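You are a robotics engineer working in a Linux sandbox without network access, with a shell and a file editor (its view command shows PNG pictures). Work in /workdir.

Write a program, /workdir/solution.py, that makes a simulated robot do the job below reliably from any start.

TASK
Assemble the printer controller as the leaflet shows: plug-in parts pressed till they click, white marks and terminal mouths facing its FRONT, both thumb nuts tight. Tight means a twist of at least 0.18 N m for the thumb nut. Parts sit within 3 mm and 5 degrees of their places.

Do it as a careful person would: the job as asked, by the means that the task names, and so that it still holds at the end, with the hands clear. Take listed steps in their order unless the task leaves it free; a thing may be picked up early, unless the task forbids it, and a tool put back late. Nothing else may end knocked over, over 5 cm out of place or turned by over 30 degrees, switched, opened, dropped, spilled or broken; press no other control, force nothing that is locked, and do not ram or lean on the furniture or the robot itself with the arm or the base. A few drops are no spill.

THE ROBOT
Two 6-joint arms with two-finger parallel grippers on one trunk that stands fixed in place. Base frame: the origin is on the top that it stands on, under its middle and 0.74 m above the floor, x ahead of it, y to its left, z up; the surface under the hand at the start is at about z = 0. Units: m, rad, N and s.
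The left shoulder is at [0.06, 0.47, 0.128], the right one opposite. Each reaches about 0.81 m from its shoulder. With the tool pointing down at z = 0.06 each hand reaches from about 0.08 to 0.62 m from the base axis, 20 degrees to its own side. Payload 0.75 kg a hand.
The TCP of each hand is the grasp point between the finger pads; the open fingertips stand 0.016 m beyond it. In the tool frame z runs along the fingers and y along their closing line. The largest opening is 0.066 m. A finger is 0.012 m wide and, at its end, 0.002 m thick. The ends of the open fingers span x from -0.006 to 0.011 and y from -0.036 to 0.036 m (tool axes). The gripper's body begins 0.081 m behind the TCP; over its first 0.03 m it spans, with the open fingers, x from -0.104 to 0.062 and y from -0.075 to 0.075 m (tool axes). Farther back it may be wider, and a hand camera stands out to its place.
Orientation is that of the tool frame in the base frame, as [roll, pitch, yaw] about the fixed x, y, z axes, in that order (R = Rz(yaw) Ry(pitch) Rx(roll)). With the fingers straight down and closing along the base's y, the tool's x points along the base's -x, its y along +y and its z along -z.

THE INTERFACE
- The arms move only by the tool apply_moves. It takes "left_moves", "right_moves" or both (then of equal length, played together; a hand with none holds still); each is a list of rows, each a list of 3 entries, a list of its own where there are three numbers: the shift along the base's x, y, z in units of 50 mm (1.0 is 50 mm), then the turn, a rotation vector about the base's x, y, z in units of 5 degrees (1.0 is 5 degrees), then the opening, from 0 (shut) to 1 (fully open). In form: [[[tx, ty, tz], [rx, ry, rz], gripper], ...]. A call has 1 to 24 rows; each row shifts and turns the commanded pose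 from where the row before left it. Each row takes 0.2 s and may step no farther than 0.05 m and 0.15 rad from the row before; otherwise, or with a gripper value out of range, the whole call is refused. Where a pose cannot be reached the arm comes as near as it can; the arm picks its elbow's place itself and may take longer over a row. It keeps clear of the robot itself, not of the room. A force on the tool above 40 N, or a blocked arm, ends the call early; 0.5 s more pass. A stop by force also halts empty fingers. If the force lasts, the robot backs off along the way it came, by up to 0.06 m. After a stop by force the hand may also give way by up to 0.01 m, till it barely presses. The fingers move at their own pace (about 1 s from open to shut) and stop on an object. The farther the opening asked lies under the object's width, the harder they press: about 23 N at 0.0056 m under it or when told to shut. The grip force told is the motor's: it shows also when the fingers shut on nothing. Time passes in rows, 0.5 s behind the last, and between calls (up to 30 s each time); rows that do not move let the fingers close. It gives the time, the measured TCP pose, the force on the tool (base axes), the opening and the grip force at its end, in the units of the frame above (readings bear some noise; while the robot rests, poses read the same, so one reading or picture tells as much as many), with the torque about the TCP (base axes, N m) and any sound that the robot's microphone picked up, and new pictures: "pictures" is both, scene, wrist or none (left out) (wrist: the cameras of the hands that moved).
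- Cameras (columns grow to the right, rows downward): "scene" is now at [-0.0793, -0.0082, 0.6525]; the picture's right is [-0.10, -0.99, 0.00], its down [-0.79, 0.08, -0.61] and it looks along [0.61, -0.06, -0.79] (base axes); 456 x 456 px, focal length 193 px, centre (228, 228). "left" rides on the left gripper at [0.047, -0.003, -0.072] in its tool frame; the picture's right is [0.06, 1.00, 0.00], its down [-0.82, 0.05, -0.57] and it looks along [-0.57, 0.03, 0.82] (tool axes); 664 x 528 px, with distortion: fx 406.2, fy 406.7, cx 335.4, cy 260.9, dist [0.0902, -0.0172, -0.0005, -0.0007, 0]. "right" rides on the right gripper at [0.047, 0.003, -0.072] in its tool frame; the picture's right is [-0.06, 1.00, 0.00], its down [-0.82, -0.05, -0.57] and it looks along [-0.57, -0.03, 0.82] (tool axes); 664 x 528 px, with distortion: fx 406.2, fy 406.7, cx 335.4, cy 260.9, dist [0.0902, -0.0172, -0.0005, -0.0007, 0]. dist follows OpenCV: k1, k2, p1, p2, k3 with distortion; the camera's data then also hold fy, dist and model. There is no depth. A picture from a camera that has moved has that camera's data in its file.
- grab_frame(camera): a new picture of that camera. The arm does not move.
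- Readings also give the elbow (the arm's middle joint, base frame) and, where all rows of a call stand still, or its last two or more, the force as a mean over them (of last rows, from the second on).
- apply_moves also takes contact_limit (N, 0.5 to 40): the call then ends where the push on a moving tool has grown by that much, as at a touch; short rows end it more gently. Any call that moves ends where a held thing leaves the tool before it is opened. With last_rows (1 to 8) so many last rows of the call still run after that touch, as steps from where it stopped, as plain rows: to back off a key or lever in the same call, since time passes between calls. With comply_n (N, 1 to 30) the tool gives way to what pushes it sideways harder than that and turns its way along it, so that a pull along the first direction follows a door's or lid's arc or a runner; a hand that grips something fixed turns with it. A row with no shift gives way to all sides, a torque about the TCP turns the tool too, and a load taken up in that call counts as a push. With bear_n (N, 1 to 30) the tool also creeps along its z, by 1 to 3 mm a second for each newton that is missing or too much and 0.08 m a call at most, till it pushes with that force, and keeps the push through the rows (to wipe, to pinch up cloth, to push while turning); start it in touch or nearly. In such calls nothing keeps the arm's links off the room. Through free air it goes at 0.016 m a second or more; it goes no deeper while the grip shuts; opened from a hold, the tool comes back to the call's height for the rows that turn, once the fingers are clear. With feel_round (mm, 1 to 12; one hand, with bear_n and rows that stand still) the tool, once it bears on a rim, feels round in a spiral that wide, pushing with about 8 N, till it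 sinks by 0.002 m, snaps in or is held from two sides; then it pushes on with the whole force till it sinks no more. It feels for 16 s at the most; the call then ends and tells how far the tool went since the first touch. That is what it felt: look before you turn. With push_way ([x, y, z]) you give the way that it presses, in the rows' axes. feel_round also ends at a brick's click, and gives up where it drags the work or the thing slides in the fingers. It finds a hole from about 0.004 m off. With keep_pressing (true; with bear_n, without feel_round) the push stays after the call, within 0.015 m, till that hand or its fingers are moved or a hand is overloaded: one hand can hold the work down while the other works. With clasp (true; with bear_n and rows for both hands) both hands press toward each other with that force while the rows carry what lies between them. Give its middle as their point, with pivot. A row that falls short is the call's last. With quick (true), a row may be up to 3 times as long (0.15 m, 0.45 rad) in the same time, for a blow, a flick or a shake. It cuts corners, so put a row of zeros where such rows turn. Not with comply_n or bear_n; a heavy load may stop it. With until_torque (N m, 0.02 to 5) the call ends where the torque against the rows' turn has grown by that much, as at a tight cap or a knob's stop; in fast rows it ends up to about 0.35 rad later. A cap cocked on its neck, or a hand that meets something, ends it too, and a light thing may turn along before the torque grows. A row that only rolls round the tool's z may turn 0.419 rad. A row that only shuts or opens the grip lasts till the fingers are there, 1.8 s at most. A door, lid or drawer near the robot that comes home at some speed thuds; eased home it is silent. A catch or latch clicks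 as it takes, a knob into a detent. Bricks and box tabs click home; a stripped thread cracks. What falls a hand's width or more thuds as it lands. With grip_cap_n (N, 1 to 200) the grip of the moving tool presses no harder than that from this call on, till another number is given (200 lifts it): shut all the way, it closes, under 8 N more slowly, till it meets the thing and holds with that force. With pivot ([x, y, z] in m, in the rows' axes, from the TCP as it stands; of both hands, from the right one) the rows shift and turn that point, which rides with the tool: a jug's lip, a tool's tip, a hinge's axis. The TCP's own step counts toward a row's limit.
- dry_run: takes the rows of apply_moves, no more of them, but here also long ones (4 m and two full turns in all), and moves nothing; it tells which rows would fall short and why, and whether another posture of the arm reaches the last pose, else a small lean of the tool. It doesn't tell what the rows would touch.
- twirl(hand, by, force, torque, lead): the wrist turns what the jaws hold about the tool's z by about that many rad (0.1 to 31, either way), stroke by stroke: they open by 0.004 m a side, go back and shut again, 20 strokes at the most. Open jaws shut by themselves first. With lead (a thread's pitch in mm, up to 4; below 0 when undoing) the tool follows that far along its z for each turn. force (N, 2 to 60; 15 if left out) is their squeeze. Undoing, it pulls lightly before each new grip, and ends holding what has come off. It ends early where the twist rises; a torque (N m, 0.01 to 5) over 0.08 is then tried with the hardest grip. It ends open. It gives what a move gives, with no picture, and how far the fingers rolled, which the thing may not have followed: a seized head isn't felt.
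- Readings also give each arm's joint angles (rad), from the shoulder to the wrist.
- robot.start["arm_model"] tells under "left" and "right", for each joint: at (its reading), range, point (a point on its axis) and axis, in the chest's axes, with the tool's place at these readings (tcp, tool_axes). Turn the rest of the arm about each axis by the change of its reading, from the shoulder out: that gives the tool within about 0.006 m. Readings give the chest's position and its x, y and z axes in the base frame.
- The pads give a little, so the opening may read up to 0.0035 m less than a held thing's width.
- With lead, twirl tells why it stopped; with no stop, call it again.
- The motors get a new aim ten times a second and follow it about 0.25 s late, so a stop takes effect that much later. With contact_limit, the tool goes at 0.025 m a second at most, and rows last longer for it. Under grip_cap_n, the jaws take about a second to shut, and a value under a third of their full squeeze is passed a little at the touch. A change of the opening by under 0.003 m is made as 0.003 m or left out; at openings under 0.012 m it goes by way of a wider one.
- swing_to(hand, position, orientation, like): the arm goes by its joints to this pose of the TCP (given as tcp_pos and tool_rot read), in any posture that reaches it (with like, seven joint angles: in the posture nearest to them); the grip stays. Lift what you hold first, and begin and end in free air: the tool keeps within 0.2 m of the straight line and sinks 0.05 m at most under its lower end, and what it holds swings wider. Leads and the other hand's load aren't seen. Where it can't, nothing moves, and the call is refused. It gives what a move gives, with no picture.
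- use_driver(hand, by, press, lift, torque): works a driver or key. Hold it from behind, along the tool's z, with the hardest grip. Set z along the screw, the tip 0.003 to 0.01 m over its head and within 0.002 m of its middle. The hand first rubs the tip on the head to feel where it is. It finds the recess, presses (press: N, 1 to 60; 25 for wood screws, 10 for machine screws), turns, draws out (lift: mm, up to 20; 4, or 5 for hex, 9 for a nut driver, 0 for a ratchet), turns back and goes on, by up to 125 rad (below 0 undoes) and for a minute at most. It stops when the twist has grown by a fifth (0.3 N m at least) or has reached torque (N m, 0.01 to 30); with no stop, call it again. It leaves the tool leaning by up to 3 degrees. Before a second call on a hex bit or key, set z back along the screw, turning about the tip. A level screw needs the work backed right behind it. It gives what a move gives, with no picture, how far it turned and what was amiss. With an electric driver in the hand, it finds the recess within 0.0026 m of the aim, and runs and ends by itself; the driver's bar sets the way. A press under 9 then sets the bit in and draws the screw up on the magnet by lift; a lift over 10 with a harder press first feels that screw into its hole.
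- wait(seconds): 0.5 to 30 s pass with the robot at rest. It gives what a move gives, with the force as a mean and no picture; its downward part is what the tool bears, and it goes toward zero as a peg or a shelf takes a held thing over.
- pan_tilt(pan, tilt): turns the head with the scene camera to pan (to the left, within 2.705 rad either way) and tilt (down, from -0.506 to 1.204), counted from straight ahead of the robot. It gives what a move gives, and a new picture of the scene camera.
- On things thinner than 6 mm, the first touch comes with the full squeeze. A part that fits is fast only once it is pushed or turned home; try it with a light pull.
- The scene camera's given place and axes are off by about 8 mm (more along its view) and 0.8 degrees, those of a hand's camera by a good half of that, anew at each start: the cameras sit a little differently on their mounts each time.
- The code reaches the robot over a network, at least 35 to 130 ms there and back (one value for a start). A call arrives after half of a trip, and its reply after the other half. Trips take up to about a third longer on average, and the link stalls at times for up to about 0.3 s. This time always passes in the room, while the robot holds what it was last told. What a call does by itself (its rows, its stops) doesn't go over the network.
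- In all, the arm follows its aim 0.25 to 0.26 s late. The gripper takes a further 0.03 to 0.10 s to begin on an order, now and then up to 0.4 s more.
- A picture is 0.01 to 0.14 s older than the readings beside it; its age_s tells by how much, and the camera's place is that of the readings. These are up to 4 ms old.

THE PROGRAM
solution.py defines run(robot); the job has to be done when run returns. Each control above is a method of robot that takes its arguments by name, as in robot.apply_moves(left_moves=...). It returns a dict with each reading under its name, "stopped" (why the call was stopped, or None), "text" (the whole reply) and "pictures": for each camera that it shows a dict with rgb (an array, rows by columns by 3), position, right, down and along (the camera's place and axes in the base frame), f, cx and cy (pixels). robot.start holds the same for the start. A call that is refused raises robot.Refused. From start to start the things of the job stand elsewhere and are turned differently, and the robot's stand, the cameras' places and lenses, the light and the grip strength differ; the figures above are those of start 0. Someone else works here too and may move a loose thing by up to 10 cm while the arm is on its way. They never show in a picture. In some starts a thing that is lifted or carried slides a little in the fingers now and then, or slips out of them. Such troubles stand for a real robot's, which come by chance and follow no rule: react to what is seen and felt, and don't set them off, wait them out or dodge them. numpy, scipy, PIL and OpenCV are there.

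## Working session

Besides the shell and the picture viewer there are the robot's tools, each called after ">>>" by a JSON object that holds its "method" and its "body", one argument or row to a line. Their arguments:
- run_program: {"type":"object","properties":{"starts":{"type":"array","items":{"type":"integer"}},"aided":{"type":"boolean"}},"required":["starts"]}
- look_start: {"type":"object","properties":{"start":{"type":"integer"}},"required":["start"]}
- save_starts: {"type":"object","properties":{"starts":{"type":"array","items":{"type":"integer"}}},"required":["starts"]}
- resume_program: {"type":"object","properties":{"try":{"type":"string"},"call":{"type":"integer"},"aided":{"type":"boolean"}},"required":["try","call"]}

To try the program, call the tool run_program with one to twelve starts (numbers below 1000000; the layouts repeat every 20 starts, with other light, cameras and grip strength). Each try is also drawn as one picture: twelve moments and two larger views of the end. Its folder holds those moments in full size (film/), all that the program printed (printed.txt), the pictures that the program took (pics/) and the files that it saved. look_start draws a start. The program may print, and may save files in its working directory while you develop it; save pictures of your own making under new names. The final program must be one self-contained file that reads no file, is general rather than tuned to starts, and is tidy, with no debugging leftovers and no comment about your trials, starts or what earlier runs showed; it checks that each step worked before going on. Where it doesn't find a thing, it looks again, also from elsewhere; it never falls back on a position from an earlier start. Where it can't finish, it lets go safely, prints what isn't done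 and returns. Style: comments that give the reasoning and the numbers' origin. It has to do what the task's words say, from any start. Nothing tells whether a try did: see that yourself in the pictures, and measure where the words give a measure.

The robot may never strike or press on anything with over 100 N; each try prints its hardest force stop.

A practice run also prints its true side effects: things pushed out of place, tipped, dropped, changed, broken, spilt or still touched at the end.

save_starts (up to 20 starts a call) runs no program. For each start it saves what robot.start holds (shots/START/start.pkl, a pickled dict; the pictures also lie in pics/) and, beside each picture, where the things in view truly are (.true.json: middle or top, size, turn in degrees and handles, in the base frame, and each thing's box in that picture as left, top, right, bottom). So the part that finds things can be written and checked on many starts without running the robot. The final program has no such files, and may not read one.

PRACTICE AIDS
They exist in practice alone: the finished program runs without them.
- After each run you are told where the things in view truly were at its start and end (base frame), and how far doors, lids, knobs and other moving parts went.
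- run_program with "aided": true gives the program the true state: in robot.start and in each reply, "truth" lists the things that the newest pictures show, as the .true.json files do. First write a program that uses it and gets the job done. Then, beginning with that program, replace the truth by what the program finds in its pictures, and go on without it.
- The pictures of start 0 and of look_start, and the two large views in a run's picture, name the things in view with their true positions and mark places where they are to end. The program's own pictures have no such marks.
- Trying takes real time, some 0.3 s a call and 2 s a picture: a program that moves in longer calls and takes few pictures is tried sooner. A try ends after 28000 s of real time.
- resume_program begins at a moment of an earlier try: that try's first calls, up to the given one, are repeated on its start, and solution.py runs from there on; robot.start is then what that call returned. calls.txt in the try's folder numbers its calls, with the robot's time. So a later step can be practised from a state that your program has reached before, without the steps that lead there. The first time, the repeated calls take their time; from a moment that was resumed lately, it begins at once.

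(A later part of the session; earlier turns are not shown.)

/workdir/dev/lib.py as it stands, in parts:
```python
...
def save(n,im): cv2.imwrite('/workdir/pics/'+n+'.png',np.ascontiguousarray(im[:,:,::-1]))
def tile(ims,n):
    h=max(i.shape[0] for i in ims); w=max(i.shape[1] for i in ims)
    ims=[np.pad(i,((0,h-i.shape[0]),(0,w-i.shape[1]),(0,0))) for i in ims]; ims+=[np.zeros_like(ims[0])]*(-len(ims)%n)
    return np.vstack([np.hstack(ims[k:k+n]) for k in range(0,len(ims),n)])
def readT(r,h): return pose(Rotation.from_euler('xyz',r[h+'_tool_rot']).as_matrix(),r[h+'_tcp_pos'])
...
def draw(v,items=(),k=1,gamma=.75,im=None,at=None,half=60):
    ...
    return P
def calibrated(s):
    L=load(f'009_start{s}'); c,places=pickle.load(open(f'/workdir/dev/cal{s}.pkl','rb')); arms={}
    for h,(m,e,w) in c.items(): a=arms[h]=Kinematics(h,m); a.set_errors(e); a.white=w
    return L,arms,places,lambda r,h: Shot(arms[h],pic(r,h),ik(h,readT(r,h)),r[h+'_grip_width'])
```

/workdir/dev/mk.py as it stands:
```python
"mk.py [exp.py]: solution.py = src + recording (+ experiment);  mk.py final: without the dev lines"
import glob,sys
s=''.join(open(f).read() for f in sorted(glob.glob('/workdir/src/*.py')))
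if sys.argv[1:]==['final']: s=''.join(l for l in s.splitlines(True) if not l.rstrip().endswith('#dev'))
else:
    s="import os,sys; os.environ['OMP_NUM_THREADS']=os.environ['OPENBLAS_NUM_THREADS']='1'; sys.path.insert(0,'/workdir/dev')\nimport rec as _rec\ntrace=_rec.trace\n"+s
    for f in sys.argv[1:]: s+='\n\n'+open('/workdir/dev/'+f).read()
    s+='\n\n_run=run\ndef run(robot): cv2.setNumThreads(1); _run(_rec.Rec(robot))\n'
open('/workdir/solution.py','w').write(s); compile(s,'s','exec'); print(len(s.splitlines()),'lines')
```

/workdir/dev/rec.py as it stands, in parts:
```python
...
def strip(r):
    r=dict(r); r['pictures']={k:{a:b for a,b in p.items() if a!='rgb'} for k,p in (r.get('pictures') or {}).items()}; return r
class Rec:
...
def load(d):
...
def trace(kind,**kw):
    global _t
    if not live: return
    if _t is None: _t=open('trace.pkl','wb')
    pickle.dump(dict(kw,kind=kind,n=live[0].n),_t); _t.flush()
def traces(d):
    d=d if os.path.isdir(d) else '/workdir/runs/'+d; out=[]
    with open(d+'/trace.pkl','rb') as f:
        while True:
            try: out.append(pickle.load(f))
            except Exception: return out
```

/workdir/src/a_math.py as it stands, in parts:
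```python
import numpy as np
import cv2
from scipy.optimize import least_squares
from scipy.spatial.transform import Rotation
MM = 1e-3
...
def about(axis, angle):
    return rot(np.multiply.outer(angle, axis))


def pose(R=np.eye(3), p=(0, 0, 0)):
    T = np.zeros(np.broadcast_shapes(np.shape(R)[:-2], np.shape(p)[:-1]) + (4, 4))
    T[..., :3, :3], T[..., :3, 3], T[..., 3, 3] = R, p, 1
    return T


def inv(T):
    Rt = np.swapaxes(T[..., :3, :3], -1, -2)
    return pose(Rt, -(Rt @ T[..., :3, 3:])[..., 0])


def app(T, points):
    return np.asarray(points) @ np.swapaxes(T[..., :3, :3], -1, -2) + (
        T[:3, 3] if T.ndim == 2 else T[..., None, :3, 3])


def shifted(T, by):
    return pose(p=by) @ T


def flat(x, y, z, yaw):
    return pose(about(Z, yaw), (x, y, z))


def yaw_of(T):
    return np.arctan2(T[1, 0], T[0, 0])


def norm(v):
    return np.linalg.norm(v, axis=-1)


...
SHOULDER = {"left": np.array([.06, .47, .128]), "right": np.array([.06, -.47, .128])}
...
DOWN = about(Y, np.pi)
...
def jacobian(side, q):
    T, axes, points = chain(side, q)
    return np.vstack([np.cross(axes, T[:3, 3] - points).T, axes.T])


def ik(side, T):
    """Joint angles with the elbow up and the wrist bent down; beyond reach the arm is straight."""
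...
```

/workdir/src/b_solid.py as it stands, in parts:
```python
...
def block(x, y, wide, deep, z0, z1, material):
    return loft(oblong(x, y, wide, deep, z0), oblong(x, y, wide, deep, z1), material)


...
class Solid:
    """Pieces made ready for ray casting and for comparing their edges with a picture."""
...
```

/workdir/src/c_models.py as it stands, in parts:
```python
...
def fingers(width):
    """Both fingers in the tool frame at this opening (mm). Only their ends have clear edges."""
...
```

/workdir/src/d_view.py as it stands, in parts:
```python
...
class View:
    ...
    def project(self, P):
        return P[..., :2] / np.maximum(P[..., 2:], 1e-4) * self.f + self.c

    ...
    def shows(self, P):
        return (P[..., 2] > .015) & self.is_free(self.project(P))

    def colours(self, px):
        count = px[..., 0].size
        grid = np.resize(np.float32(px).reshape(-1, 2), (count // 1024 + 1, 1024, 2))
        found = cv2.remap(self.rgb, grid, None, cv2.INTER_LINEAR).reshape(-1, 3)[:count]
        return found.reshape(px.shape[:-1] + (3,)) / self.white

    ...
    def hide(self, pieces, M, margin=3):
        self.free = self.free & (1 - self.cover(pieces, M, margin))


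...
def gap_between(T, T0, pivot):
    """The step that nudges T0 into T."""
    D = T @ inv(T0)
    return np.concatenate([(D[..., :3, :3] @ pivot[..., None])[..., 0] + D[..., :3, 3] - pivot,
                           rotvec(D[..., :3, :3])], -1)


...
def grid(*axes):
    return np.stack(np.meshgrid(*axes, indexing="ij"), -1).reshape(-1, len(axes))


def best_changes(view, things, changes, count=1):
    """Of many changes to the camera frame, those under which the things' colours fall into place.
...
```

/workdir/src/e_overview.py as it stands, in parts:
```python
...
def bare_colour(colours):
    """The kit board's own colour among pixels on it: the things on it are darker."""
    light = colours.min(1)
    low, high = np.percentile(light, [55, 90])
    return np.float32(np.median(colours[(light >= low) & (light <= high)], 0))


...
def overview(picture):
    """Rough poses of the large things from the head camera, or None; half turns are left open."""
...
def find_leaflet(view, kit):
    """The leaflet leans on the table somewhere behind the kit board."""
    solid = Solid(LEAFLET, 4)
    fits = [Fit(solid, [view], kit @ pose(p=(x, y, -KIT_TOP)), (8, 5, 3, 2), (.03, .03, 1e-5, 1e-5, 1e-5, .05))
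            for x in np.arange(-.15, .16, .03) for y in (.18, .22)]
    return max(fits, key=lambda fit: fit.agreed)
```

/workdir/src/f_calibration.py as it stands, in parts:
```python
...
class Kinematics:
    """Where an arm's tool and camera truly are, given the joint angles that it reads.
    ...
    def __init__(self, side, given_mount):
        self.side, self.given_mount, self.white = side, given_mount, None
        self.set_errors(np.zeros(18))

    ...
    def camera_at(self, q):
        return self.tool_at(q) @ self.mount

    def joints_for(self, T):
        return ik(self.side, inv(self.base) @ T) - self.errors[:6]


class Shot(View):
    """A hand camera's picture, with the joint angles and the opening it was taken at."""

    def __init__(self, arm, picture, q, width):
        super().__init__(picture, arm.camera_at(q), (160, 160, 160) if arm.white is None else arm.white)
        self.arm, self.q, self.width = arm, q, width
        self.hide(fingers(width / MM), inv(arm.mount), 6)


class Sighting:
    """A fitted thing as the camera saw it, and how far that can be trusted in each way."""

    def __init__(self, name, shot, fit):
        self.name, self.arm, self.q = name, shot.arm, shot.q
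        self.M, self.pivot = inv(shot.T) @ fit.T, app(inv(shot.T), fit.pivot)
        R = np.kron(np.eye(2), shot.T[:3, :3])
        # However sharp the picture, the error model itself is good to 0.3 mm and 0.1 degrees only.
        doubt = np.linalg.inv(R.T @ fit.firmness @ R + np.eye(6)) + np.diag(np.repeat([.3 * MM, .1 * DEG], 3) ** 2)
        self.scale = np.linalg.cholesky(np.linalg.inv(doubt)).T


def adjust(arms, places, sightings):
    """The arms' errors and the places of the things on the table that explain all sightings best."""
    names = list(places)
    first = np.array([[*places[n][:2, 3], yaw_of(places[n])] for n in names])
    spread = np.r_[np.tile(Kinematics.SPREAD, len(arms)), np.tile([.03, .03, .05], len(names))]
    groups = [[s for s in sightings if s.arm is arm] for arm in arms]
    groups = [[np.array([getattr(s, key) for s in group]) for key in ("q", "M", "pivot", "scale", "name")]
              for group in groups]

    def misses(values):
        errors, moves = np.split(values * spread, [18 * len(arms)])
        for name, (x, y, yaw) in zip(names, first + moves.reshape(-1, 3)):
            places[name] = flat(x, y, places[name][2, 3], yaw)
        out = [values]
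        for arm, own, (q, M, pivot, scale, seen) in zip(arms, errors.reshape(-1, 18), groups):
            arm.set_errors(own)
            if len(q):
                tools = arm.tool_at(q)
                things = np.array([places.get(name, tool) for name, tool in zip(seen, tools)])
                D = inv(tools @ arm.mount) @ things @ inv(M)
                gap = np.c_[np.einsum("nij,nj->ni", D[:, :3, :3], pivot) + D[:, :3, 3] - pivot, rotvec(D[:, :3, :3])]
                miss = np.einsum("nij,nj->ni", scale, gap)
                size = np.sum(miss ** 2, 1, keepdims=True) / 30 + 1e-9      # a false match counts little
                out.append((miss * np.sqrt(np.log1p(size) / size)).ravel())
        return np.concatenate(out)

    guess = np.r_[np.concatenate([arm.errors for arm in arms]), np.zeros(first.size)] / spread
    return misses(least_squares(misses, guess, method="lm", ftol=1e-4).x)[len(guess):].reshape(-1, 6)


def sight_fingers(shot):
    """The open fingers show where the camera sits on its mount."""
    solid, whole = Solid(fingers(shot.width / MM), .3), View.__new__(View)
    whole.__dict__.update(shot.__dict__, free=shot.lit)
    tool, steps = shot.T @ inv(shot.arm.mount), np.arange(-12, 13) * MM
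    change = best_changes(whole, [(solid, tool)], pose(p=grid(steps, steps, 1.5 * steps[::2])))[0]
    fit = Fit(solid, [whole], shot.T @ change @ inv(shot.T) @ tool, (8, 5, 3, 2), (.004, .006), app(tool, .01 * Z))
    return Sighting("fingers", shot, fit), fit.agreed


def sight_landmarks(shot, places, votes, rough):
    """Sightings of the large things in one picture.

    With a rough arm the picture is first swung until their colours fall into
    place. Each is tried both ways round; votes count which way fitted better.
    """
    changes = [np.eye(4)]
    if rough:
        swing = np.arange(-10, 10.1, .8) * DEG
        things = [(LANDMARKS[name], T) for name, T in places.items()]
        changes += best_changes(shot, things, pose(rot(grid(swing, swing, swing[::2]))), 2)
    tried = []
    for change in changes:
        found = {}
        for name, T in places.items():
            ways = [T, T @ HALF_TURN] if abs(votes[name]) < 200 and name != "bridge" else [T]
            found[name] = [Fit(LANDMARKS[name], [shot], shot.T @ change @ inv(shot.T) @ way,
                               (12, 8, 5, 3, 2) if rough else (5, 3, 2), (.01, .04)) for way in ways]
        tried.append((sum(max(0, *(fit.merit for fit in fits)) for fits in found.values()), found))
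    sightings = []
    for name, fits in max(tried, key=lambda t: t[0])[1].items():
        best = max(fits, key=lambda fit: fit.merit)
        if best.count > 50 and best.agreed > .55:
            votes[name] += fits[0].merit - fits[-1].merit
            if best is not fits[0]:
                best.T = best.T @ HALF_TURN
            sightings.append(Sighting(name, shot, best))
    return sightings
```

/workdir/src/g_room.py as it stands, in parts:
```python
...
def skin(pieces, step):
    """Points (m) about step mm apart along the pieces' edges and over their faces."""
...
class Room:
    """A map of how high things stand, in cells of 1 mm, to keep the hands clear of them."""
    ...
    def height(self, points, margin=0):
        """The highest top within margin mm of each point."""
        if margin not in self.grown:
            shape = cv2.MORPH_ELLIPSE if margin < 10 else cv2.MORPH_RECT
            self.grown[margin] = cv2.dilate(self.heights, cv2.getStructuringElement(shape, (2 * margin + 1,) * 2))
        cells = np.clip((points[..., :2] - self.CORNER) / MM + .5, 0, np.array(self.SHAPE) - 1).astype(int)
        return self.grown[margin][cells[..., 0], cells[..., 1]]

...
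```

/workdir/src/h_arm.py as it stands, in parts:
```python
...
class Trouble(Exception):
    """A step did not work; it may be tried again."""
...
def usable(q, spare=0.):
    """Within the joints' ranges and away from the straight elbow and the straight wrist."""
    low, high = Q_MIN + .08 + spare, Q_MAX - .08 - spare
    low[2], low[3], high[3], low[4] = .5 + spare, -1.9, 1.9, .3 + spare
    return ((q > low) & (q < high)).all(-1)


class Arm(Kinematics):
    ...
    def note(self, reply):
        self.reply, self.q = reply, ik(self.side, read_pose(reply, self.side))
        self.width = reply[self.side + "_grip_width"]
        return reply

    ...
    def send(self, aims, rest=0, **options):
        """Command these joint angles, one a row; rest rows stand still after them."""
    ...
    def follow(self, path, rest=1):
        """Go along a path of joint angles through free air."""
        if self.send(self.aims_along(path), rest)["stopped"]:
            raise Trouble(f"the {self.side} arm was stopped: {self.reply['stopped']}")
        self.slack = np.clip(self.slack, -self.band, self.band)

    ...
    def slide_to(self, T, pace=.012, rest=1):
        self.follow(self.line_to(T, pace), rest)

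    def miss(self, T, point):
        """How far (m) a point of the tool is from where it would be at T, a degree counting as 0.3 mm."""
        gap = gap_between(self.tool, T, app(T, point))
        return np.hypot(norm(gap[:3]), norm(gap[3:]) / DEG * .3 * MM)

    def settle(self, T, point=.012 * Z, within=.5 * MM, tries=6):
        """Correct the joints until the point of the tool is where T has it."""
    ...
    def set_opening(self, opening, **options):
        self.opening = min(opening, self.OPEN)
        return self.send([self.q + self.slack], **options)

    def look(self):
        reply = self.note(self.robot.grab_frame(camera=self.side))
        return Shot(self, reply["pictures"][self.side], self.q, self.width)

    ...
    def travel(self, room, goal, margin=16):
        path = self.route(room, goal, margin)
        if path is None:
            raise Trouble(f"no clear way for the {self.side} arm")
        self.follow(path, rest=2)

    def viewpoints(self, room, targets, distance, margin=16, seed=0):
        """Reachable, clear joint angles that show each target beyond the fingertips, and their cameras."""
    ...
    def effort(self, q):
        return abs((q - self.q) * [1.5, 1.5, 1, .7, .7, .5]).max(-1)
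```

```bash
cd /workdir; python - <<'E'
s=open('src/f_calibration.py').read()
a=s.index("class Shot("); b=s.index("class Sighting")
s=s[:a]+'''class Shot(View):
    """A hand camera's picture, with the joint angles and the opening it was taken at."""

    def __init__(self, arm, picture, q, width):
        super().__init__(picture, None)
        self.arm, self.q, self.width = arm, q, width
        self.refresh()

    def refresh(self):
        """Take over what is now known of the arm."""
        self.T, self.white, self.free = self.arm.camera_at(self.q), self.arm.white, self.lit
        self.hide(fingers(self.width / MM), inv(self.arm.mount), 6)
        return self


'''+s[b:]
s=s.replace("self.side, self.given_mount, self.white = side, given_mount, None","self.side, self.given_mount, self.white = side, given_mount, np.float32([160] * 3)")
a=s.index("def sight_fingers("); b=s.index("def sight_landmarks")
s=s[:a]+'''def sight_fingers(shots):
    """The open fingers show where the camera sits on its mount.

    They stay put and are dark, so the brightest of several pictures outlines them best.
    """
    view = copy.copy(shots[0])
    view.rgb, view.free = np.max([shot.rgb for shot in shots], 0), view.lit
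    solid, steps = Solid(fingers(view.width / MM), .3), np.arange(-15, 16) * MM
    tool = view.T @ inv(view.arm.mount)
    change = best_changes(view, [(solid, tool)], pose(p=grid(steps, steps, steps[::2])))[0]
    fit = Fit(solid, [view], view.T @ change @ inv(view.T) @ tool, (8, 5, 3, 2), (.004, .006), app(tool, .01 * Z))
    return [Sighting("fingers", view, fit)] if fit.agreed > .5 else []


'''+s[b:]
s=s.replace("def adjust(arms, places, sightings):","def adjust(arms, places, rough, sightings):")
s=s.replace('''    first = np.array([[*places[n][:2, 3], yaw_of(places[n])] for n in names])
    spread = np.r_[np.tile(Kinematics.SPREAD, len(arms)), np.tile([.03, .03, .05], len(names))]
''','''    # The head camera's rough places share a large error and have small ones of their own.
    spread = np.r_[np.tile(Kinematics.SPREAD, len(arms)), .03, .03, .03, np.tile([.004, .004, .03], len(names))]
''')
s=s.replace('''        for name, (x, y, yaw) in zip(names, first + moves.reshape(-1, 3)):
            places[name] = flat(x, y, places[name][2, 3], yaw)
''','''        shared, *own_moves = [flat(x, y, 0, yaw) for x, y, yaw in moves.reshape(-1, 3)]
        for name, move in zip(names, own_moves):
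            places[name] = shared @ rough[name] @ move
''')
s=s.replace("np.zeros(first.size)]","np.zeros(3 + 3 * len(names))]")
open('src/f_calibration.py','w').write(s)
s=open('src/a_math.py').read()
s=s.replace("import numpy as np\nimport cv2\n","import copy\n\nimport cv2\nimport numpy as np\n")
open('src/a_math.py','w').write(s)
E
cat > src/k_bench.py <<'E'


# ------------------------------------------------------------------ bench

class Bench:
    """What is known of the table: the arms' errors, the large things and the small parts."""
    PARKED = {side: ik(side, pose(DOWN, (.3, SHOULDER[side][1], .25))) for side in SHOULDER}

    def __init__(self, robot):
        self.robot = robot
        self.arms = {side: Arm(robot, side) for side in SHOULDER}
        self.left, self.right = self.arms.values()
        self.places, self.parts, self.leaflet = {}, [], None

    def room(self, without=()):
        things = [(ROBOT, np.eye(4)), (LEAFLET, self.leaflet)]
        things += [(LANDMARKS[name].pieces, T) for name, T in self.places.items() if name not in without]
        things += [(part.kind.pieces, part.T) for part in self.parts if part not in without]
        return Room(things)

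    def park(self, arm):
        if abs(arm.q - self.PARKED[arm.side]).max() > .1:
            arm.travel(self.room(), self.PARKED[arm.side])

    def look_over(self):
        """With the arms out of the way, find the large things from the head."""
        unknown = Room([(ROBOT, np.eye(4)), ([block(350, 0, 500, 900, 0, 80, DARK)], np.eye(4))])
        for arm in self.arms.values():
            arm.travel(unknown, self.PARKED[arm.side])
        for pan, tilt in ((0, 1.05), (0, .9), (.2, 1.15), (-.2, 1.15)):
            self.robot.pan_tilt(pan=pan, tilt=tilt)
            self.robot.wait(seconds=.5)
            found = overview(self.robot.grab_frame(camera="scene")["pictures"]["scene"])
            if found:
                view, self.places = found
                self.leaflet = find_leaflet(view, self.places["kit"]).T
                return
        raise Trouble("the kit is not in sight")

    def varied_shots(self, arm, targets, count):
        """Pictures of these places from postures as unlike each other as can be."""
        room = self.room()
        q, _ = arm.viewpoints(room, np.repeat(targets, 400, 0), .25, 32)
        q = q[abs(q[:, 5]) < 2]
        weighed, chosen = q * [4, 3, 2, 1.5, 2, 1], [arm.effort(q).argmin()]
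        while len(chosen) < count:
            chosen.append(norm(weighed[:, None] - weighed[chosen]).min(1).argmax())
        shots, q = [], list(q[chosen])
        while q:
            arm.travel(room, q.pop(arm.effort(np.array(q)).argmin()), 32)
            shots.append(arm.look())
        return shots

    def bare_points(self):
        """Points of the kit board on which none of the large things stands."""
        points = app(self.places["kit"], grid(np.arange(-.35, .351, .01), np.arange(-.13, .131, .01), [0]))
        return points[self.room().height(points, 16) < KIT_TOP + MM]

    def calibrate(self):
        """Let each hand camera look at the large things, and so find their places and the arms' errors."""
        arms, rough, bare = list(self.arms.values()), dict(self.places), self.bare_points()
        middle, shots, sightings = self.places["chassis"][:3, 3], [], []
        for arm, side in ((self.left, -1), (self.right, 1)):
            targets = np.vstack([app(self.places["kit"], [(side * x, y, 0) for x in (.2, .28) for y in (-.06, .04)]), middle])
            own = self.varied_shots(arm, targets, 8)
            if arm is self.left:
                self.park(arm)
            seen = [(shot, app(inv(shot.T), bare)) for shot in own]
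            arm.white = arm.white * bare_colour(np.vstack([s.colours(s.project(P[s.shows(P)])) for s, P in seen]))
            sightings += sight_fingers([shot.refresh() for shot in own])
            shots += own
        known, votes = list(sightings), dict.fromkeys(self.places, 0)
        adjust(arms, self.places, rough, sightings)
        for shot in shots:
            unsure = len({id(s.q) for s in sightings if s.arm is shot.arm}) < 4
            sightings += sight_landmarks(shot.refresh(), self.places, votes, unsure)
            for name in [name for name in votes if votes[name] < 0]:
                votes[name], rough[name] = -votes[name], rough[name] @ HALF_TURN
                for s in sightings:
                    s.M = s.M @ HALF_TURN if s.name == name else s.M
            adjust(arms, self.places, rough, sightings)
        # Now that the arms are known, every match starts close to the truth.
        sightings = known + [s for shot in shots for s in sight_landmarks(shot.refresh(), self.places, votes, False)]
        misses = norm(adjust(arms, self.places, rough, sightings))
        self.leaflet = self.places["kit"] @ inv(rough["kit"]) @ self.leaflet
        trace("calibrated", arms={a.side: (a.given_mount, a.errors, a.white) for a in arms}, places=dict(self.places), leaflet=self.leaflet, misses=misses, votes=votes, names=[(s.arm.side, s.name) for s in sightings])  #dev
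        return [shot.refresh() for shot in shots]
E
cat > dev/x1.py <<'E'
def run(robot):
    b=Bench(robot); robot.tag='over'; b.look_over(); robot.tag='cal'; b.calibrate()
    a=b.right; rng=np.random.default_rng(1); room=b.room()
    for p in ((.3,-.25,.12),(.35,-.03,.13)):
        robot.tag='go'; T=pose(DOWN,p); a.travel(room,a.joints_for(T)); q=a.q
        robot.tag='wiggle'
        for k in (1,-1,1,-1): a.send([q+k*.03*np.array([1,1,-1,1,1,1])*f for f in (0,.7,1)],1)
        a.slack=np.clip(a.slack,-a.band,a.band)
        for k in range(3):
            G=pose(about(Z,rng.uniform(-1,1))@DOWN,p+rng.uniform(-.02,.02,3)); robot.tag='slide'; a.slide_to(G); robot.tag='settle'; m=a.settle(G,within=.0003,tries=5); trace('goal',q=a.joints_for(G),m=m)
            G=shifted(G,-.02*Z); robot.tag='down'; a.slide_to(G,.004); trace('goal',q=a.joints_for(G),m=a.miss(G,.012*Z))
    robot.tag='board'; L=b.left; B=b.places['board']
    eye=lambda c,seed: (lambda q,_: a.travel(b.room(),q[(q[:,0]+.2*a.effort(q)).argmin()]))(*a.viewpoints(b.room(),np.tile(c,(2000,1)),.2,seed=seed))
    b.park(a)
    G=B@pose(DOWN@about(Z,np.pi/2),[0,-.0031,.022-.012+.016])
    if not usable(L.joints_for(G)) or abs(L.joints_for(G)[5])>1.6: G=G@HALF_TURN
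    L.opening=.05; L.travel(room,L.joints_for(shifted(G,.04*Z))); s=L.look(); f=Fit(LANDMARKS['board'],[s],B); trace('fit',T=f.T,T0=B,ag=f.agreed)
    G=f.T@inv(B)@G; B=f.T; L.slide_to(shifted(G,.014*Z)); L.settle(shifted(G,.014*Z)); L.slide_to(G,.004); L.look()
    L.set_opening(0); L.look(); H=inv(L.tool)@B
    L.slide_to(shifted(G,.03*Z),.004); L.slide_to(shifted(G,.09*Z)); s=L.look(); f=Fit(LANDMARKS['board'],[s],L.tool@H,(8,5,3,2)); trace('fit',T=f.T,T0=L.tool@H,ag=f.agreed); H=inv(L.tool)@f.T
    C=b.places['chassis']; top=lambda z: C@pose(p=z*Z)@inv(H)
    L.load=app(H,skin(BOARD[:1],10)); L.travel(b.room(['board']),L.joints_for(top(.09))); L.slide_to(top(.072)); L.settle(top(.072))
    s=L.look(); f=Fit(LANDMARKS['board'],[s],L.tool@H); trace('fit',T=f.T,T0=L.tool@H,ag=f.agreed); H=inv(L.tool)@f.T
    L.settle(top(.071)); 
    # the right camera watches from the side
    tgt=app(C,[0,0,.04])-[0,.06,0]; R=about(Z,np.pi/2)@about(Y,-.35)@DOWN; T=pose(R,tgt-R@app(a.mount,[0,-.04,.2])); a.travel(room,a.joints_for(T)); 
    def watch(z):
        s=a.look(); trace('watch',z=z,board=L.tool@H,cam=s.T,q=a.q)
    watch(.071)
    for z in (.06,.045,.03,.02,.014):
        L.slide_to(top(z),.003); trace('goal',q=L.joints_for(top(z)),m=L.miss(top(z),.012*Z)); watch(z)
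    L.set_opening(.05); watch(0); L.load=np.zeros((0,3)); L.slide_to(shifted(L.tool,.06*Z)); L.look(); watch(0)
E
python dev/mk.py x1.py
```

```text
1108 lines
```

>>> {"method": "run_program", "body": {
  "starts": [4,13],
  "aided": true
}}

```text
start 4: the program crashed; ended at 19 s after 7 calls; force stops 0; side effects: none; picture: runs/010_start4/film.png
truly, at the start (base frame, m): controller chassis middle [0.299, 0.038, 0.042], turned -90.0 degrees; main board middle [0.231, 0.287, 0.031], turned -90.0 degrees; bridge pillar middle [0.432, -0.132, 0.026], turned -38.0 degrees; bridge pillar middle [0.427, -0.08, 0.026], turned 19.0 degrees; fan bridge middle [0.378, 0.288, 0.027], turned -90.0 degrees; motor driver middle [0.349, -0.105, 0.021], turned 116.0 degrees; motor driver middle [0.425, -0.033, 0.02], turned -15.0 degrees; motor driver middle [0.324, -0.209, 0.022], turned -90.0 degrees; motor driver middle [0.441, -0.249, 0.02], turned 105.0 degrees; motor driver middle [0.292, -0.327, 0.02], turned -126.0 degrees; network module middle [0.261, -0.107, 0.018], turned -93.0 degrees; terminal block middle [0.045, -0.086, 0.007], turned 46.0 degrees; terminal block middle [0.125, -0.301, 0.009], turned 147.0 degrees; terminal block middle [0.028, -0.203, 0.007], turned -42.0 degrees; terminal block middle [0.157, -0.26, 0.016], turned 11.0 degrees; thumb nut middle [0.393, -0.19, 0.017], turned 105.0 degrees
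truly, at the end (base frame, m): controller chassis middle [0.299, 0.038, 0.042], turned -90.0 degrees; main board middle [0.231, 0.287, 0.031], turned -90.0 degrees; fan bridge middle [0.378, 0.288, 0.027], turned -90.0 degrees; motor driver middle [0.349, -0.105, 0.021], turned 116.0 degrees; motor driver middle [0.425, -0.033, 0.02], turned -15.0 degrees; motor driver middle [0.324, -0.209, 0.022], turned -90.0 degrees; motor driver middle [0.441, -0.249, 0.02], turned 105.0 degrees; motor driver middle [0.292, -0.327, 0.02], turned -126.0 degrees; network module middle [0.261, -0.107, 0.018], turned -93.0 degrees; terminal block middle [0.045, -0.086, 0.007], turned 46.0 degrees; terminal block middle [0.028, -0.203, 0.007], turned -42.0 degrees; terminal block middle [0.157, -0.26, 0.016], turned 11.0 degrees; thumb nut middle [0.393, -0.19, 0.017], turned 105.0 degrees; thumb nut middle [0.385, -0.291, 0.017], turned 85.0 degrees; controller kit board middle [0.294, 0.038, 0.01], turned -90.0 degrees; controller leaflet middle [0.566, 0.084, 0.133], turned -90.0 degrees
Traceback (most recent call last):
  File "solution.py", line 1108, in run
    def run(robot): cv2.setNumThreads(1); _run(_rec.Rec(robot))
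                                          ~~~~^^^^^^^^^^^^^^^^^
  File "solution.py", line 1074, in run
    b=Bench(robot); robot.tag='over'; b.look_over(); robot.tag='cal'; b.calibrate()
                                                                      ~~~~~~~~~~~^^
  File "solution.py", line 1048, in calibrate
    own = self.varied_shots(arm, targets, 8)
  File "solution.py", line 1034, in varied_shots
    shots.append(arm.look())
                 ~~~~~~~~^^
  File "solution.py", line 939, in look
    reply = self.note(self.robot.grab_frame(camera=self.side))
  File "solution.py", line 863, in note
    self.reply, self.q = reply, ik(self.side, read_pose(reply, self.side))
                                              ~~~~~~~~~^^^^^^^^^^^^^^^^^^
  File "solution.py", line 836, in read_pose
    return pose(Rotation.from_euler("xyz", reply[side + "_tool_rot"]).as_matrix(), reply[side + "_tcp_pos"])
                                           ~~~~~^^^^^^^^^^^^^^^^^^^^
KeyError: 'left_tool_rot'

start 13: the program crashed; ended at 16 s after 7 calls; force stops 0; side effects: none; picture: runs/010_start13/film.png
truly, at the start (base frame, m): controller chassis middle [0.358, -0.008, 0.042], turned 79.0 degrees; main board middle [0.228, 0.25, 0.031], turned -90.0 degrees; bridge pillar middle [0.39, -0.16, 0.026], turned -90.0 degrees; bridge pillar middle [0.398, -0.205, 0.026], turned -36.0 degrees; fan bridge middle [0.375, 0.25, 0.027], turned -90.0 degrees; motor driver middle [0.355, -0.162, 0.02], turned -88.0 degrees; motor driver middle [0.425, -0.162, 0.02], turned 169.0 degrees; motor driver middle [0.278, -0.316, 0.02], turned -109.0 degrees; motor driver middle [0.32, -0.293, 0.022], turned -90.0 degrees; motor driver middle [0.391, -0.368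, 0.02], turned 161.0 degrees; network module middle [0.278, -0.172, 0.019], turned 1.0 degrees; flat fuse middle [0.353, -0.383, 0.003], turned 58.0 degrees; flat fuse middle [0.244, -0.367, 0.012], turned -97.0 degrees; terminal block middle [0.146, -0.157, 0.016], turned 89.0 degrees; terminal block middle [0.177, -0.336, 0.016], turned -137.0 degrees; terminal block middle [0.092, -0.215, 0.007], turned 159.0 degrees
truly, at the end (base frame, m): controller chassis middle [0.358, -0.008, 0.042], turned 79.0 degrees; main board middle [0.228, 0.25, 0.031], turned -90.0 degrees; bridge pillar middle [0.39, -0.16, 0.026], turned -90.0 degrees; bridge pillar middle [0.398, -0.205, 0.026], turned -36.0 degrees; fan bridge middle [0.375, 0.25, 0.027], turned -90.0 degrees; motor driver middle [0.355, -0.162, 0.02], turned -88.0 degrees; motor driver middle [0.425, -0.162, 0.02], turned 169.0 degrees; motor driver middle [0.278, -0.316, 0.02], turned -109.0 degrees; motor driver middle [0.32, -0.293, 0.022], turned -90.0 degrees; motor driver middle [0.391, -0.368, 0.02], turned 161.0 degrees; network module middle [0.278, -0.172, 0.019], turned 1.0 degrees; flat fuse middle [0.353, -0.383, 0.003], turned 58.0 degrees; flat fuse middle [0.244, -0.367, 0.012], turned -97.0 degrees; terminal block middle [0.146, -0.157, 0.016], turned 89.0 degrees; terminal block middle [0.177, -0.336, 0.016], turned -137.0 degrees; terminal block middle [0.092, -0.215, 0.007], turned 159.0 degrees
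Traceback (most recent call last):
  File "solution.py", line 1108, in run
    def run(robot): cv2.setNumThreads(1); _run(_rec.Rec(robot))
                                          ~~~~^^^^^^^^^^^^^^^^^
  File "solution.py", line 1074, in run
    b=Bench(robot); robot.tag='over'; b.look_over(); robot.tag='cal'; b.calibrate()
                                                                      ~~~~~~~~~~~^^
  File "solution.py", line 1048, in calibrate
    own = self.varied_shots(arm, targets, 8)
  File "solution.py", line 1034, in varied_shots
    shots.append(arm.look())
                 ~~~~~~~~^^
  File "solution.py", line 939, in look
    reply = self.note(self.robot.grab_frame(camera=self.side))
  File "solution.py", line 863, in note
    self.reply, self.q = reply, ik(self.side, read_pose(reply, self.side))
                                              ~~~~~~~~~^^^^^^^^^^^^^^^^^^
  File "solution.py", line 836, in read_pose
    return pose(Rotation.from_euler("xyz", reply[side + "_tool_rot"]).as_matrix(), reply[side + "_tcp_pos"])
                                           ~~~~~^^^^^^^^^^^^^^^^^^^^
KeyError: 'left_tool_rot'
```

```bash
cd /workdir; python - <<'E'
s=open('src/h_arm.py').read()
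s=s.replace("reply = self.note(self.robot.grab_frame(camera=self.side))",'reply = self.send([self.q + self.slack], pictures="wrist")')
s=s.replace("self.follow(path, rest=2)","self.follow(path)")
open('src/h_arm.py','w').write(s)
E
python dev/mk.py x1.py
```

```text
1108 lines
```

>>> {"method": "run_program", "body": {
  "starts": [4],
  "aided": true
}}

```text
start 4: the program ran to its end; ended at 268 s after 143 calls; force stops 0; side effects: none; picture: runs/011_start4/film.png
truly, at the start (base frame, m): controller chassis middle [0.299, 0.038, 0.042], turned -90.0 degrees; main board middle [0.231, 0.287, 0.031], turned -90.0 degrees; bridge pillar middle [0.432, -0.132, 0.026], turned -38.0 degrees; bridge pillar middle [0.427, -0.08, 0.026], turned 19.0 degrees; fan bridge middle [0.378, 0.288, 0.027], turned -90.0 degrees; motor driver middle [0.349, -0.105, 0.021], turned 116.0 degrees; motor driver middle [0.425, -0.033, 0.02], turned -15.0 degrees; motor driver middle [0.324, -0.209, 0.022], turned -90.0 degrees; motor driver middle [0.441, -0.249, 0.02], turned 105.0 degrees; motor driver middle [0.292, -0.327, 0.02], turned -126.0 degrees; network module middle [0.261, -0.107, 0.018], turned -93.0 degrees; terminal block middle [0.045, -0.086, 0.007], turned 46.0 degrees; terminal block middle [0.125, -0.301, 0.009], turned 147.0 degrees; terminal block middle [0.028, -0.203, 0.007], turned -42.0 degrees; terminal block middle [0.157, -0.26, 0.016], turned 11.0 degrees; thumb nut middle [0.393, -0.19, 0.017], turned 105.0 degrees
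truly, at the end (base frame, m): controller chassis middle [0.299, 0.038, 0.042], turned -90.0 degrees; main board middle [0.299, 0.037, 0.035], turned -90.0 degrees; bridge pillar middle [0.432, -0.132, 0.026], turned -38.0 degrees; bridge pillar middle [0.427, -0.08, 0.026], turned 19.0 degrees; fan bridge middle [0.378, 0.288, 0.027], turned -90.0 degrees; motor driver middle [0.349, -0.105, 0.021], turned 116.0 degrees; motor driver middle [0.425, -0.033, 0.02], turned -15.0 degrees; motor driver middle [0.324, -0.209, 0.022], turned -90.0 degrees; motor driver middle [0.292, -0.327, 0.02], turned -126.0 degrees; network module middle [0.261, -0.107, 0.018], turned -93.0 degrees; terminal block middle [0.045, -0.086, 0.007], turned 46.0 degrees; terminal block middle [0.028, -0.203, 0.007], turned -42.0 degrees; terminal block middle [0.157, -0.26, 0.016], turned 11.0 degrees; thumb nut middle [0.385, -0.291, 0.017], turned 85.0 degrees; controller kit board middle [0.294, 0.038, 0.01], turned -90.0 degrees; controller leaflet middle [0.566, 0.084, 0.133], turned -90.0 degrees
```

```bash
cd /workdir/dev; cat > k2.py <<'E'
from lib import *
d=sys.argv[1]; L=load(d); Tr=traces(d)
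c=[t for t in Tr if t['kind']=='calibrated'][0]; print('miss',np.percentile(c['misses'],[50,90,100]),len(c['misses']),c['votes'],'clock',L[c['n']]['clock'],'cpu',L[c['n']+1]['cpu'],'real',L[-1]['real']-L[0]['real'],L[-1]['cpu'])
print({k:np.r_[T[:2,3]/MM,yaw_of(T)/DEG].round(1) for k,T in c['places'].items()})
last=None
for t in Tr:
    tag=L[t['n']]['tag']
    if t['kind']=='send':
        if tag=='wiggle':
            r=L[t['n']]; print('wig',((t['aim']-t['q'])*1e3).round(1),(jacobian('right',t['q']).T@np.r_[r['right_wrist_force'],r['right_ft_torque']]).round(2))
        last=t
    if t['kind']=='goal' and tag in('settle',):
        seq=[u for u in Tr if u['kind']=='send' and t['n']-6<u['n']<=t['n'] and L[u['n']]['tag'] in('slide','settle')]
        for u in seq: print('  ',L[u['n']]['tag'],((u['q']-t['q'])*1e3).round(1),((u['aim']-u['q'])*1e3).round(1),((fk('right',u['q'])-fk('right',t['q']))[:3,3]/MM).round(1))
    elif t['kind']=='goal': h=last['side']; print(tag,((last['q']-t['q'])*1e3).round(1),((fk(h,last['q'])-fk(h,t['q']))[:3,3]/MM).round(1))
    if t['kind']=='fit': g=gap_between(t['T'],t['T0'],t['T0'][:3,3]); print('fit',g[:3]/MM,g[3:]/DEG,round(t['ag'],2),L[t['n']]['left_grip_width'])
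E
python k2.py 011_start4
```

```text
miss [1.66 3.14 4.22] 48 {'kit': np.float64(841.0), 'chassis': np.float64(248.00000000000009), 'board': np.float64(357.0000000000001), 'bridge': np.float64(0.0)} clock 109.3 cpu 20.788894596 real 287.9130234718323 21.812673987
{'kit': array([294.4,  36.1, -89.8]), 'chassis': array([299.3,  37.1, -89.8]), 'board': array([231.1, 286.8, -89.8]), 'bridge': array([378.6, 287.5, -89.8])}
wig [-0.4  7.4 -1.   9.3 -3.5 -7.5] [-0.14  0.65  2.77 -0.37  1.19 -0.04]
wig [ -1.8 -11.4  13.9  -0.1 -12.4  -6. ] [-0.1  -0.14 -2.61  0.18 -1.45  0.07]
wig [ 2.5  9.8 -2.6 11.4 -2.1 -7.3] [ 0.16  0.55  2.89 -0.25  1.39 -0.06]
wig [  0.6  -7.4  10.4  -0.6 -10.1  -5.4] [-0.19  0.1  -2.5   0.09 -1.47  0.04]
   slide [ 1.2  1.3 -6.2 -3.4  3.3  4.3] [ -3.9  -9.6  -3.5  10.    2.7 -10.3] [1.  0.4 1.3]
   settle [-1.4 -1.2  0.6  5.7 -3.8 -2.2] [-1.3 -7.3  9.1  0.9 -2.2 -3.8] [0.1 0.8 0.3]
   settle [-2.6 -1.7  2.2  0.5  4.3 -1.6] [ 5.3 10.2  7.5 -7.1  1.7  7.6] [-0.8 -1.5 -0. ]
   settle [  0.6   4.4 -12.4  -5.2   3.9   4.3] [ 2.1  4.1  2.7 -0.9 -9.9  1.7] [2.7 1.  2. ]
   settle [ 1.9  3.6 -2.1  4.1 -8.2 -2.8] [  0.8 -12.1  11.8   2.5   2.2  -3.2] [ 1.   2.4 -0.5]
   settle [ 0.7 -0.8  0.  -5.3 -1.9  4.9] [-3.4 -7.7  9.7 -1.3  7.9  1.1] [ 0.7 -0.5  0.2]
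down [-1.9 -4.5  0.4  2.5 -1.9 -4.4] [0.4 0.1 1.4]
   slide [  5.5   3.8  -8.  -15.1  -3.4  10.4] [-2.8  4.1 -1.3  8.7 -2.4 -4.4] [2.9 1.3 0.7]
   settle [ 2.5  1.8 -0.7  1.3  5.5  1.6] [ -5.2 -10.3  10.4   5.3   0.5  -7.6] [-1.4  0.2 -0.4]
   settle [-0.1  0.8 -0.3 -8.2  1.6  2.2] [-2.6 -9.3  9.4  1.6 -7.6 -8.2] [ 0.9 -1.3 -0.3]
   settle [ 0.  -1.7  1.  -3.7 -2.9 -0.2] [-2.7 -6.8  8.1 10.3 -3.1 -5.8] [ 0.7 -0.3  0.2]
   settle [-0.1 -2.5 -2.9  1.5  1.1 -1.7] [-2.6 11.  -6.8  5.1  4.9 -4.3] [0.4 0.7 1.6]
   settle [-0.6  0.8 -0.5 -8.9 -1.4  7.9] [-2.   7.7 10.2  2.3 -4.6 -1.9] [ 1.6 -1.1 -0.3]
down [ 1.7  1.  -1.3 -3.7  1.8  6.2] [ 0.  -0.1 -0. ]
   slide [ -3.5   4.   -4.3  14.5   5.8 -14.6] [  5.6 -12.5  -4.9  -7.9   0.2   8.6] [-0.9  1.4  0.2]
   settle [-3.8  0.5 -1.5  4.7  1.5 -4.9] [  6.5  -9.   11.2 -11.3  -7.5  10.9] [ 0.4 -0.   0.4]
   settle [ 4.1 -2.   3.2 -5.5 -3.   6. ] [-0.4 -6.1  6.5 -1.1 -3.   0. ] [-0.5 -0.1 -0.3]
   settle [ 0.1 -2.2 -3.3  7.5  6.7 -8.5] [-2.8 10.7 -6.4 -0.9 -0.7  2.5] [-1.2  0.9  1.8]
   settle [-4.4  1.1  3.1  3.2 -2.5 -5.4] [ 1.7  8.4  6.6 -9.8 -3.5 11.4] [ 0.3 -0.8 -1.1]
   settle [-1.6  1.2 -2.8 -3.1  3.3  1.9] [ 4.3 -9.7 -6.9 -3.5  2.7  4.1] [ 0.9 -0.6  0.4]
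down [ 5.7 -2.3  1.3  1.4  1.9  3.8] [-2.   0.9  0.4]
wig [-2.1  2.  -9.7  8.9  7.2  0.4] [ 0.51  0.97  3.57 -0.04  2.85 -0.04]
wig [ -4.3 -27.5   0.1   1.2   5.5  -6.4] [-0.18 -0.78 -4.21  0.13 -3.51  0.01]
wig [-1.3 -0.6 -6.6 12.2  4.   1.3] [ 0.46  1.86  3.65 -0.06  2.44 -0.03]
wig [ -5.2 -30.6   5.7   5.8  -0.9  -6.5] [ 0.1  -0.94 -4.27  0.2  -3.46 -0.  ]
   slide [  1.3   5.5 -21.5 -12.1  12.7  13.7] [ -3.9 -13.3  12.2  18.7  -7.3  -7.7] [2.4 0.4 3.4]
   settle [ 1.9 -1.8 -1.9 -2.3 -3.1  7.5] [ -4.6  -6.7  11.6   8.9  -2.9 -13.5] [0.1 1.1 1.5]
   settle [ 1.4 -1.1 -1.   1.3 12.2  0.1] [-4.1  9.6 10.7  5.3 -6.2 -6.1] [-2.2 -1.2  1. ]
   settle [ 0.9 -2.4  0.7 -7.4  6.6 -1.7] [ -3.6  10.9   9.    0.8 -12.6  -4.2] [-0.1 -1.8  1. ]
   settle [-0.2 -1.7 -0.2 -0.8 -2.7  0.4] [-2.5 10.2  9.9  7.4 -3.3  5.6] [0.5 0.3 1. ]
   settle [-0.7 -1.  -1.2  1.9  7.5  7.9] [-2.   9.5 10.7  4.7 -1.5 -1.9] [-0.8 -1.   1. ]
down [ 0.2 -6.5 -0.1 -7.2 -0.4 -1.1] [ 1.2 -0.6  3.4]
   slide [ 3.9 14.1 -4.1 -7.7 -2.3 10.7] [ -1.8 -22.6  13.8  14.   -3.6  -4.7] [ 0.3  1.3 -6.1]
   settle [ 4.1 -3.1  3.7 -5.1  3.3  3.4] [-6.8 -5.4  6.  11.7  2.7 -9.4] [-1.8 -0.6  0.4]
   settle [-2.8 -3.5 -4.4  5.   0.8 -4.5] [-0.9 12.  -5.3  1.6 -6.8 -1.5] [0.8 0.5 3.2]
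   settle [ 1.7 -3.   6.2 -6.4 -4.4  7.9] [ 1.  11.5  3.5 -0.2 -1.6 -1.9] [ 0.  -0.6 -0.4]
   settle [ 1.8 -3.2 -3.3  2.5  5.3  0.1] [-4.5 11.7 -6.4  4.1  0.7 -6.1] [-1.4  0.6  2.7]
   settle [-3.7 -3.6 13.  -4.5 -9.8 -6.1] [-0.  13.1 -3.3 -2.1  3.8  0.2] [ 1.7 -2.3 -2.1]
down [-0.3  0.   3.4  6.4 -1.5  4.1] [-1.2  0.2 -0.9]
   slide [-10.4  23.3 -41.1  14.6  37.4  -1.8] [ 13.1 -15.4  31.4 -20.8 -31.4  -4.2] [ 2.6 -0.8  0.5]
   settle [ 1.5 23.8 -9.5  1.1  2.4 -3.3] [  1.2 -32.3  19.2  -7.7  -8.4   9.3] [ 0.2  2.  -9.5]
   settle [-0.   0.6  4.6 -0.7 -5.6  1.7] [-2.7 -9.1  5.1 -5.9 -0.4  4.3] [ 0.3  0.1 -1.7]
   settle [ -0.1  -0.4 -16.   -0.1  12.9  -3.8] [-2.6 -7.5  6.3 -6.5 -6.9 -2.2] [0.3 0.2 5. ]
   settle [-0.1  0.1 -3.9 -1.   2.1  7.3] [-2.6 -8.  13.6 -5.6 -8.1 -1.3] [0.4 0.1 1.1]
   settle [ 0.  -0.2  0.5  9.1 -0.5 -1. ] [-2.7 -7.8  9.2 -2.5 -5.5 -5. ] [-1.5  1.   0.1]
down [-0.8 -3.4 12.9 -1.6 -7.8  5.9] [-0.  -1.3 -2.1]
fit [-0.45  0.16  0.49] [-0.08  0.02  0.04] 0.73 0.05
fit [ 0.12  0.72 -0.  ] [-0.09 -0.29 -0.18] 0.67 0.0354
fit [0.01 0.   0.03] [-0.03 -0.15 -0.  ] 0.69 0.0354
board [ 1.6 -5.8  4.2 -5.8 -5.8  6.4] [-0.2 -0.4  1.6]
board [ 0.3 -0.7  3.4  1.7 -1.8  1.1] [ 0.1  0.7 -0.6]
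board [-1.1 -1.4  3.8 -0.3 -0.7 -3.3] [-0.9  0.5 -0.4]
board [ -0.2  -1.6  12.   -2.7 -11.9   2.9] [-1.   0.7 -2.6]
board [-1.2 -5.9  1.1  1.8 -1.6 -1.7] [-0.  -0.5  2.6]
```

```bash
cd /workdir/dev
cat > p1.py <<'E'
from lib import *
ims=[]
for s in (2,13,18,19):
    L,arms,places,mk=calibrated(s); k=0
    for r in L:
        if r['tag']!='close' or not r['pictures']: continue
        v=None
        for t in r['truth']:
            if t['name']=='terminal block':
                T=arms['right'].camera_at(ik('right',readT(r,'right'))); P=app(inv(T),np.array(t['centre']))
                if norm(P)<.19 and abs(P[0]/P[2])<.2 and k<8:
                    v=v or mk(r,'right'); ims.append(draw(v,[],1.6,.8,at=np.array(t['centre'])+places['board'][:3,3]*[1,1,0]-np.array([u for r in L for u in r.get('truth',[]) if u['name']=='main board'][0]['centre'])*[1,1,0],half=48)); k+=1
save('a',tile(ims,8))
E
python p1.py
```

```text
(no output)
```

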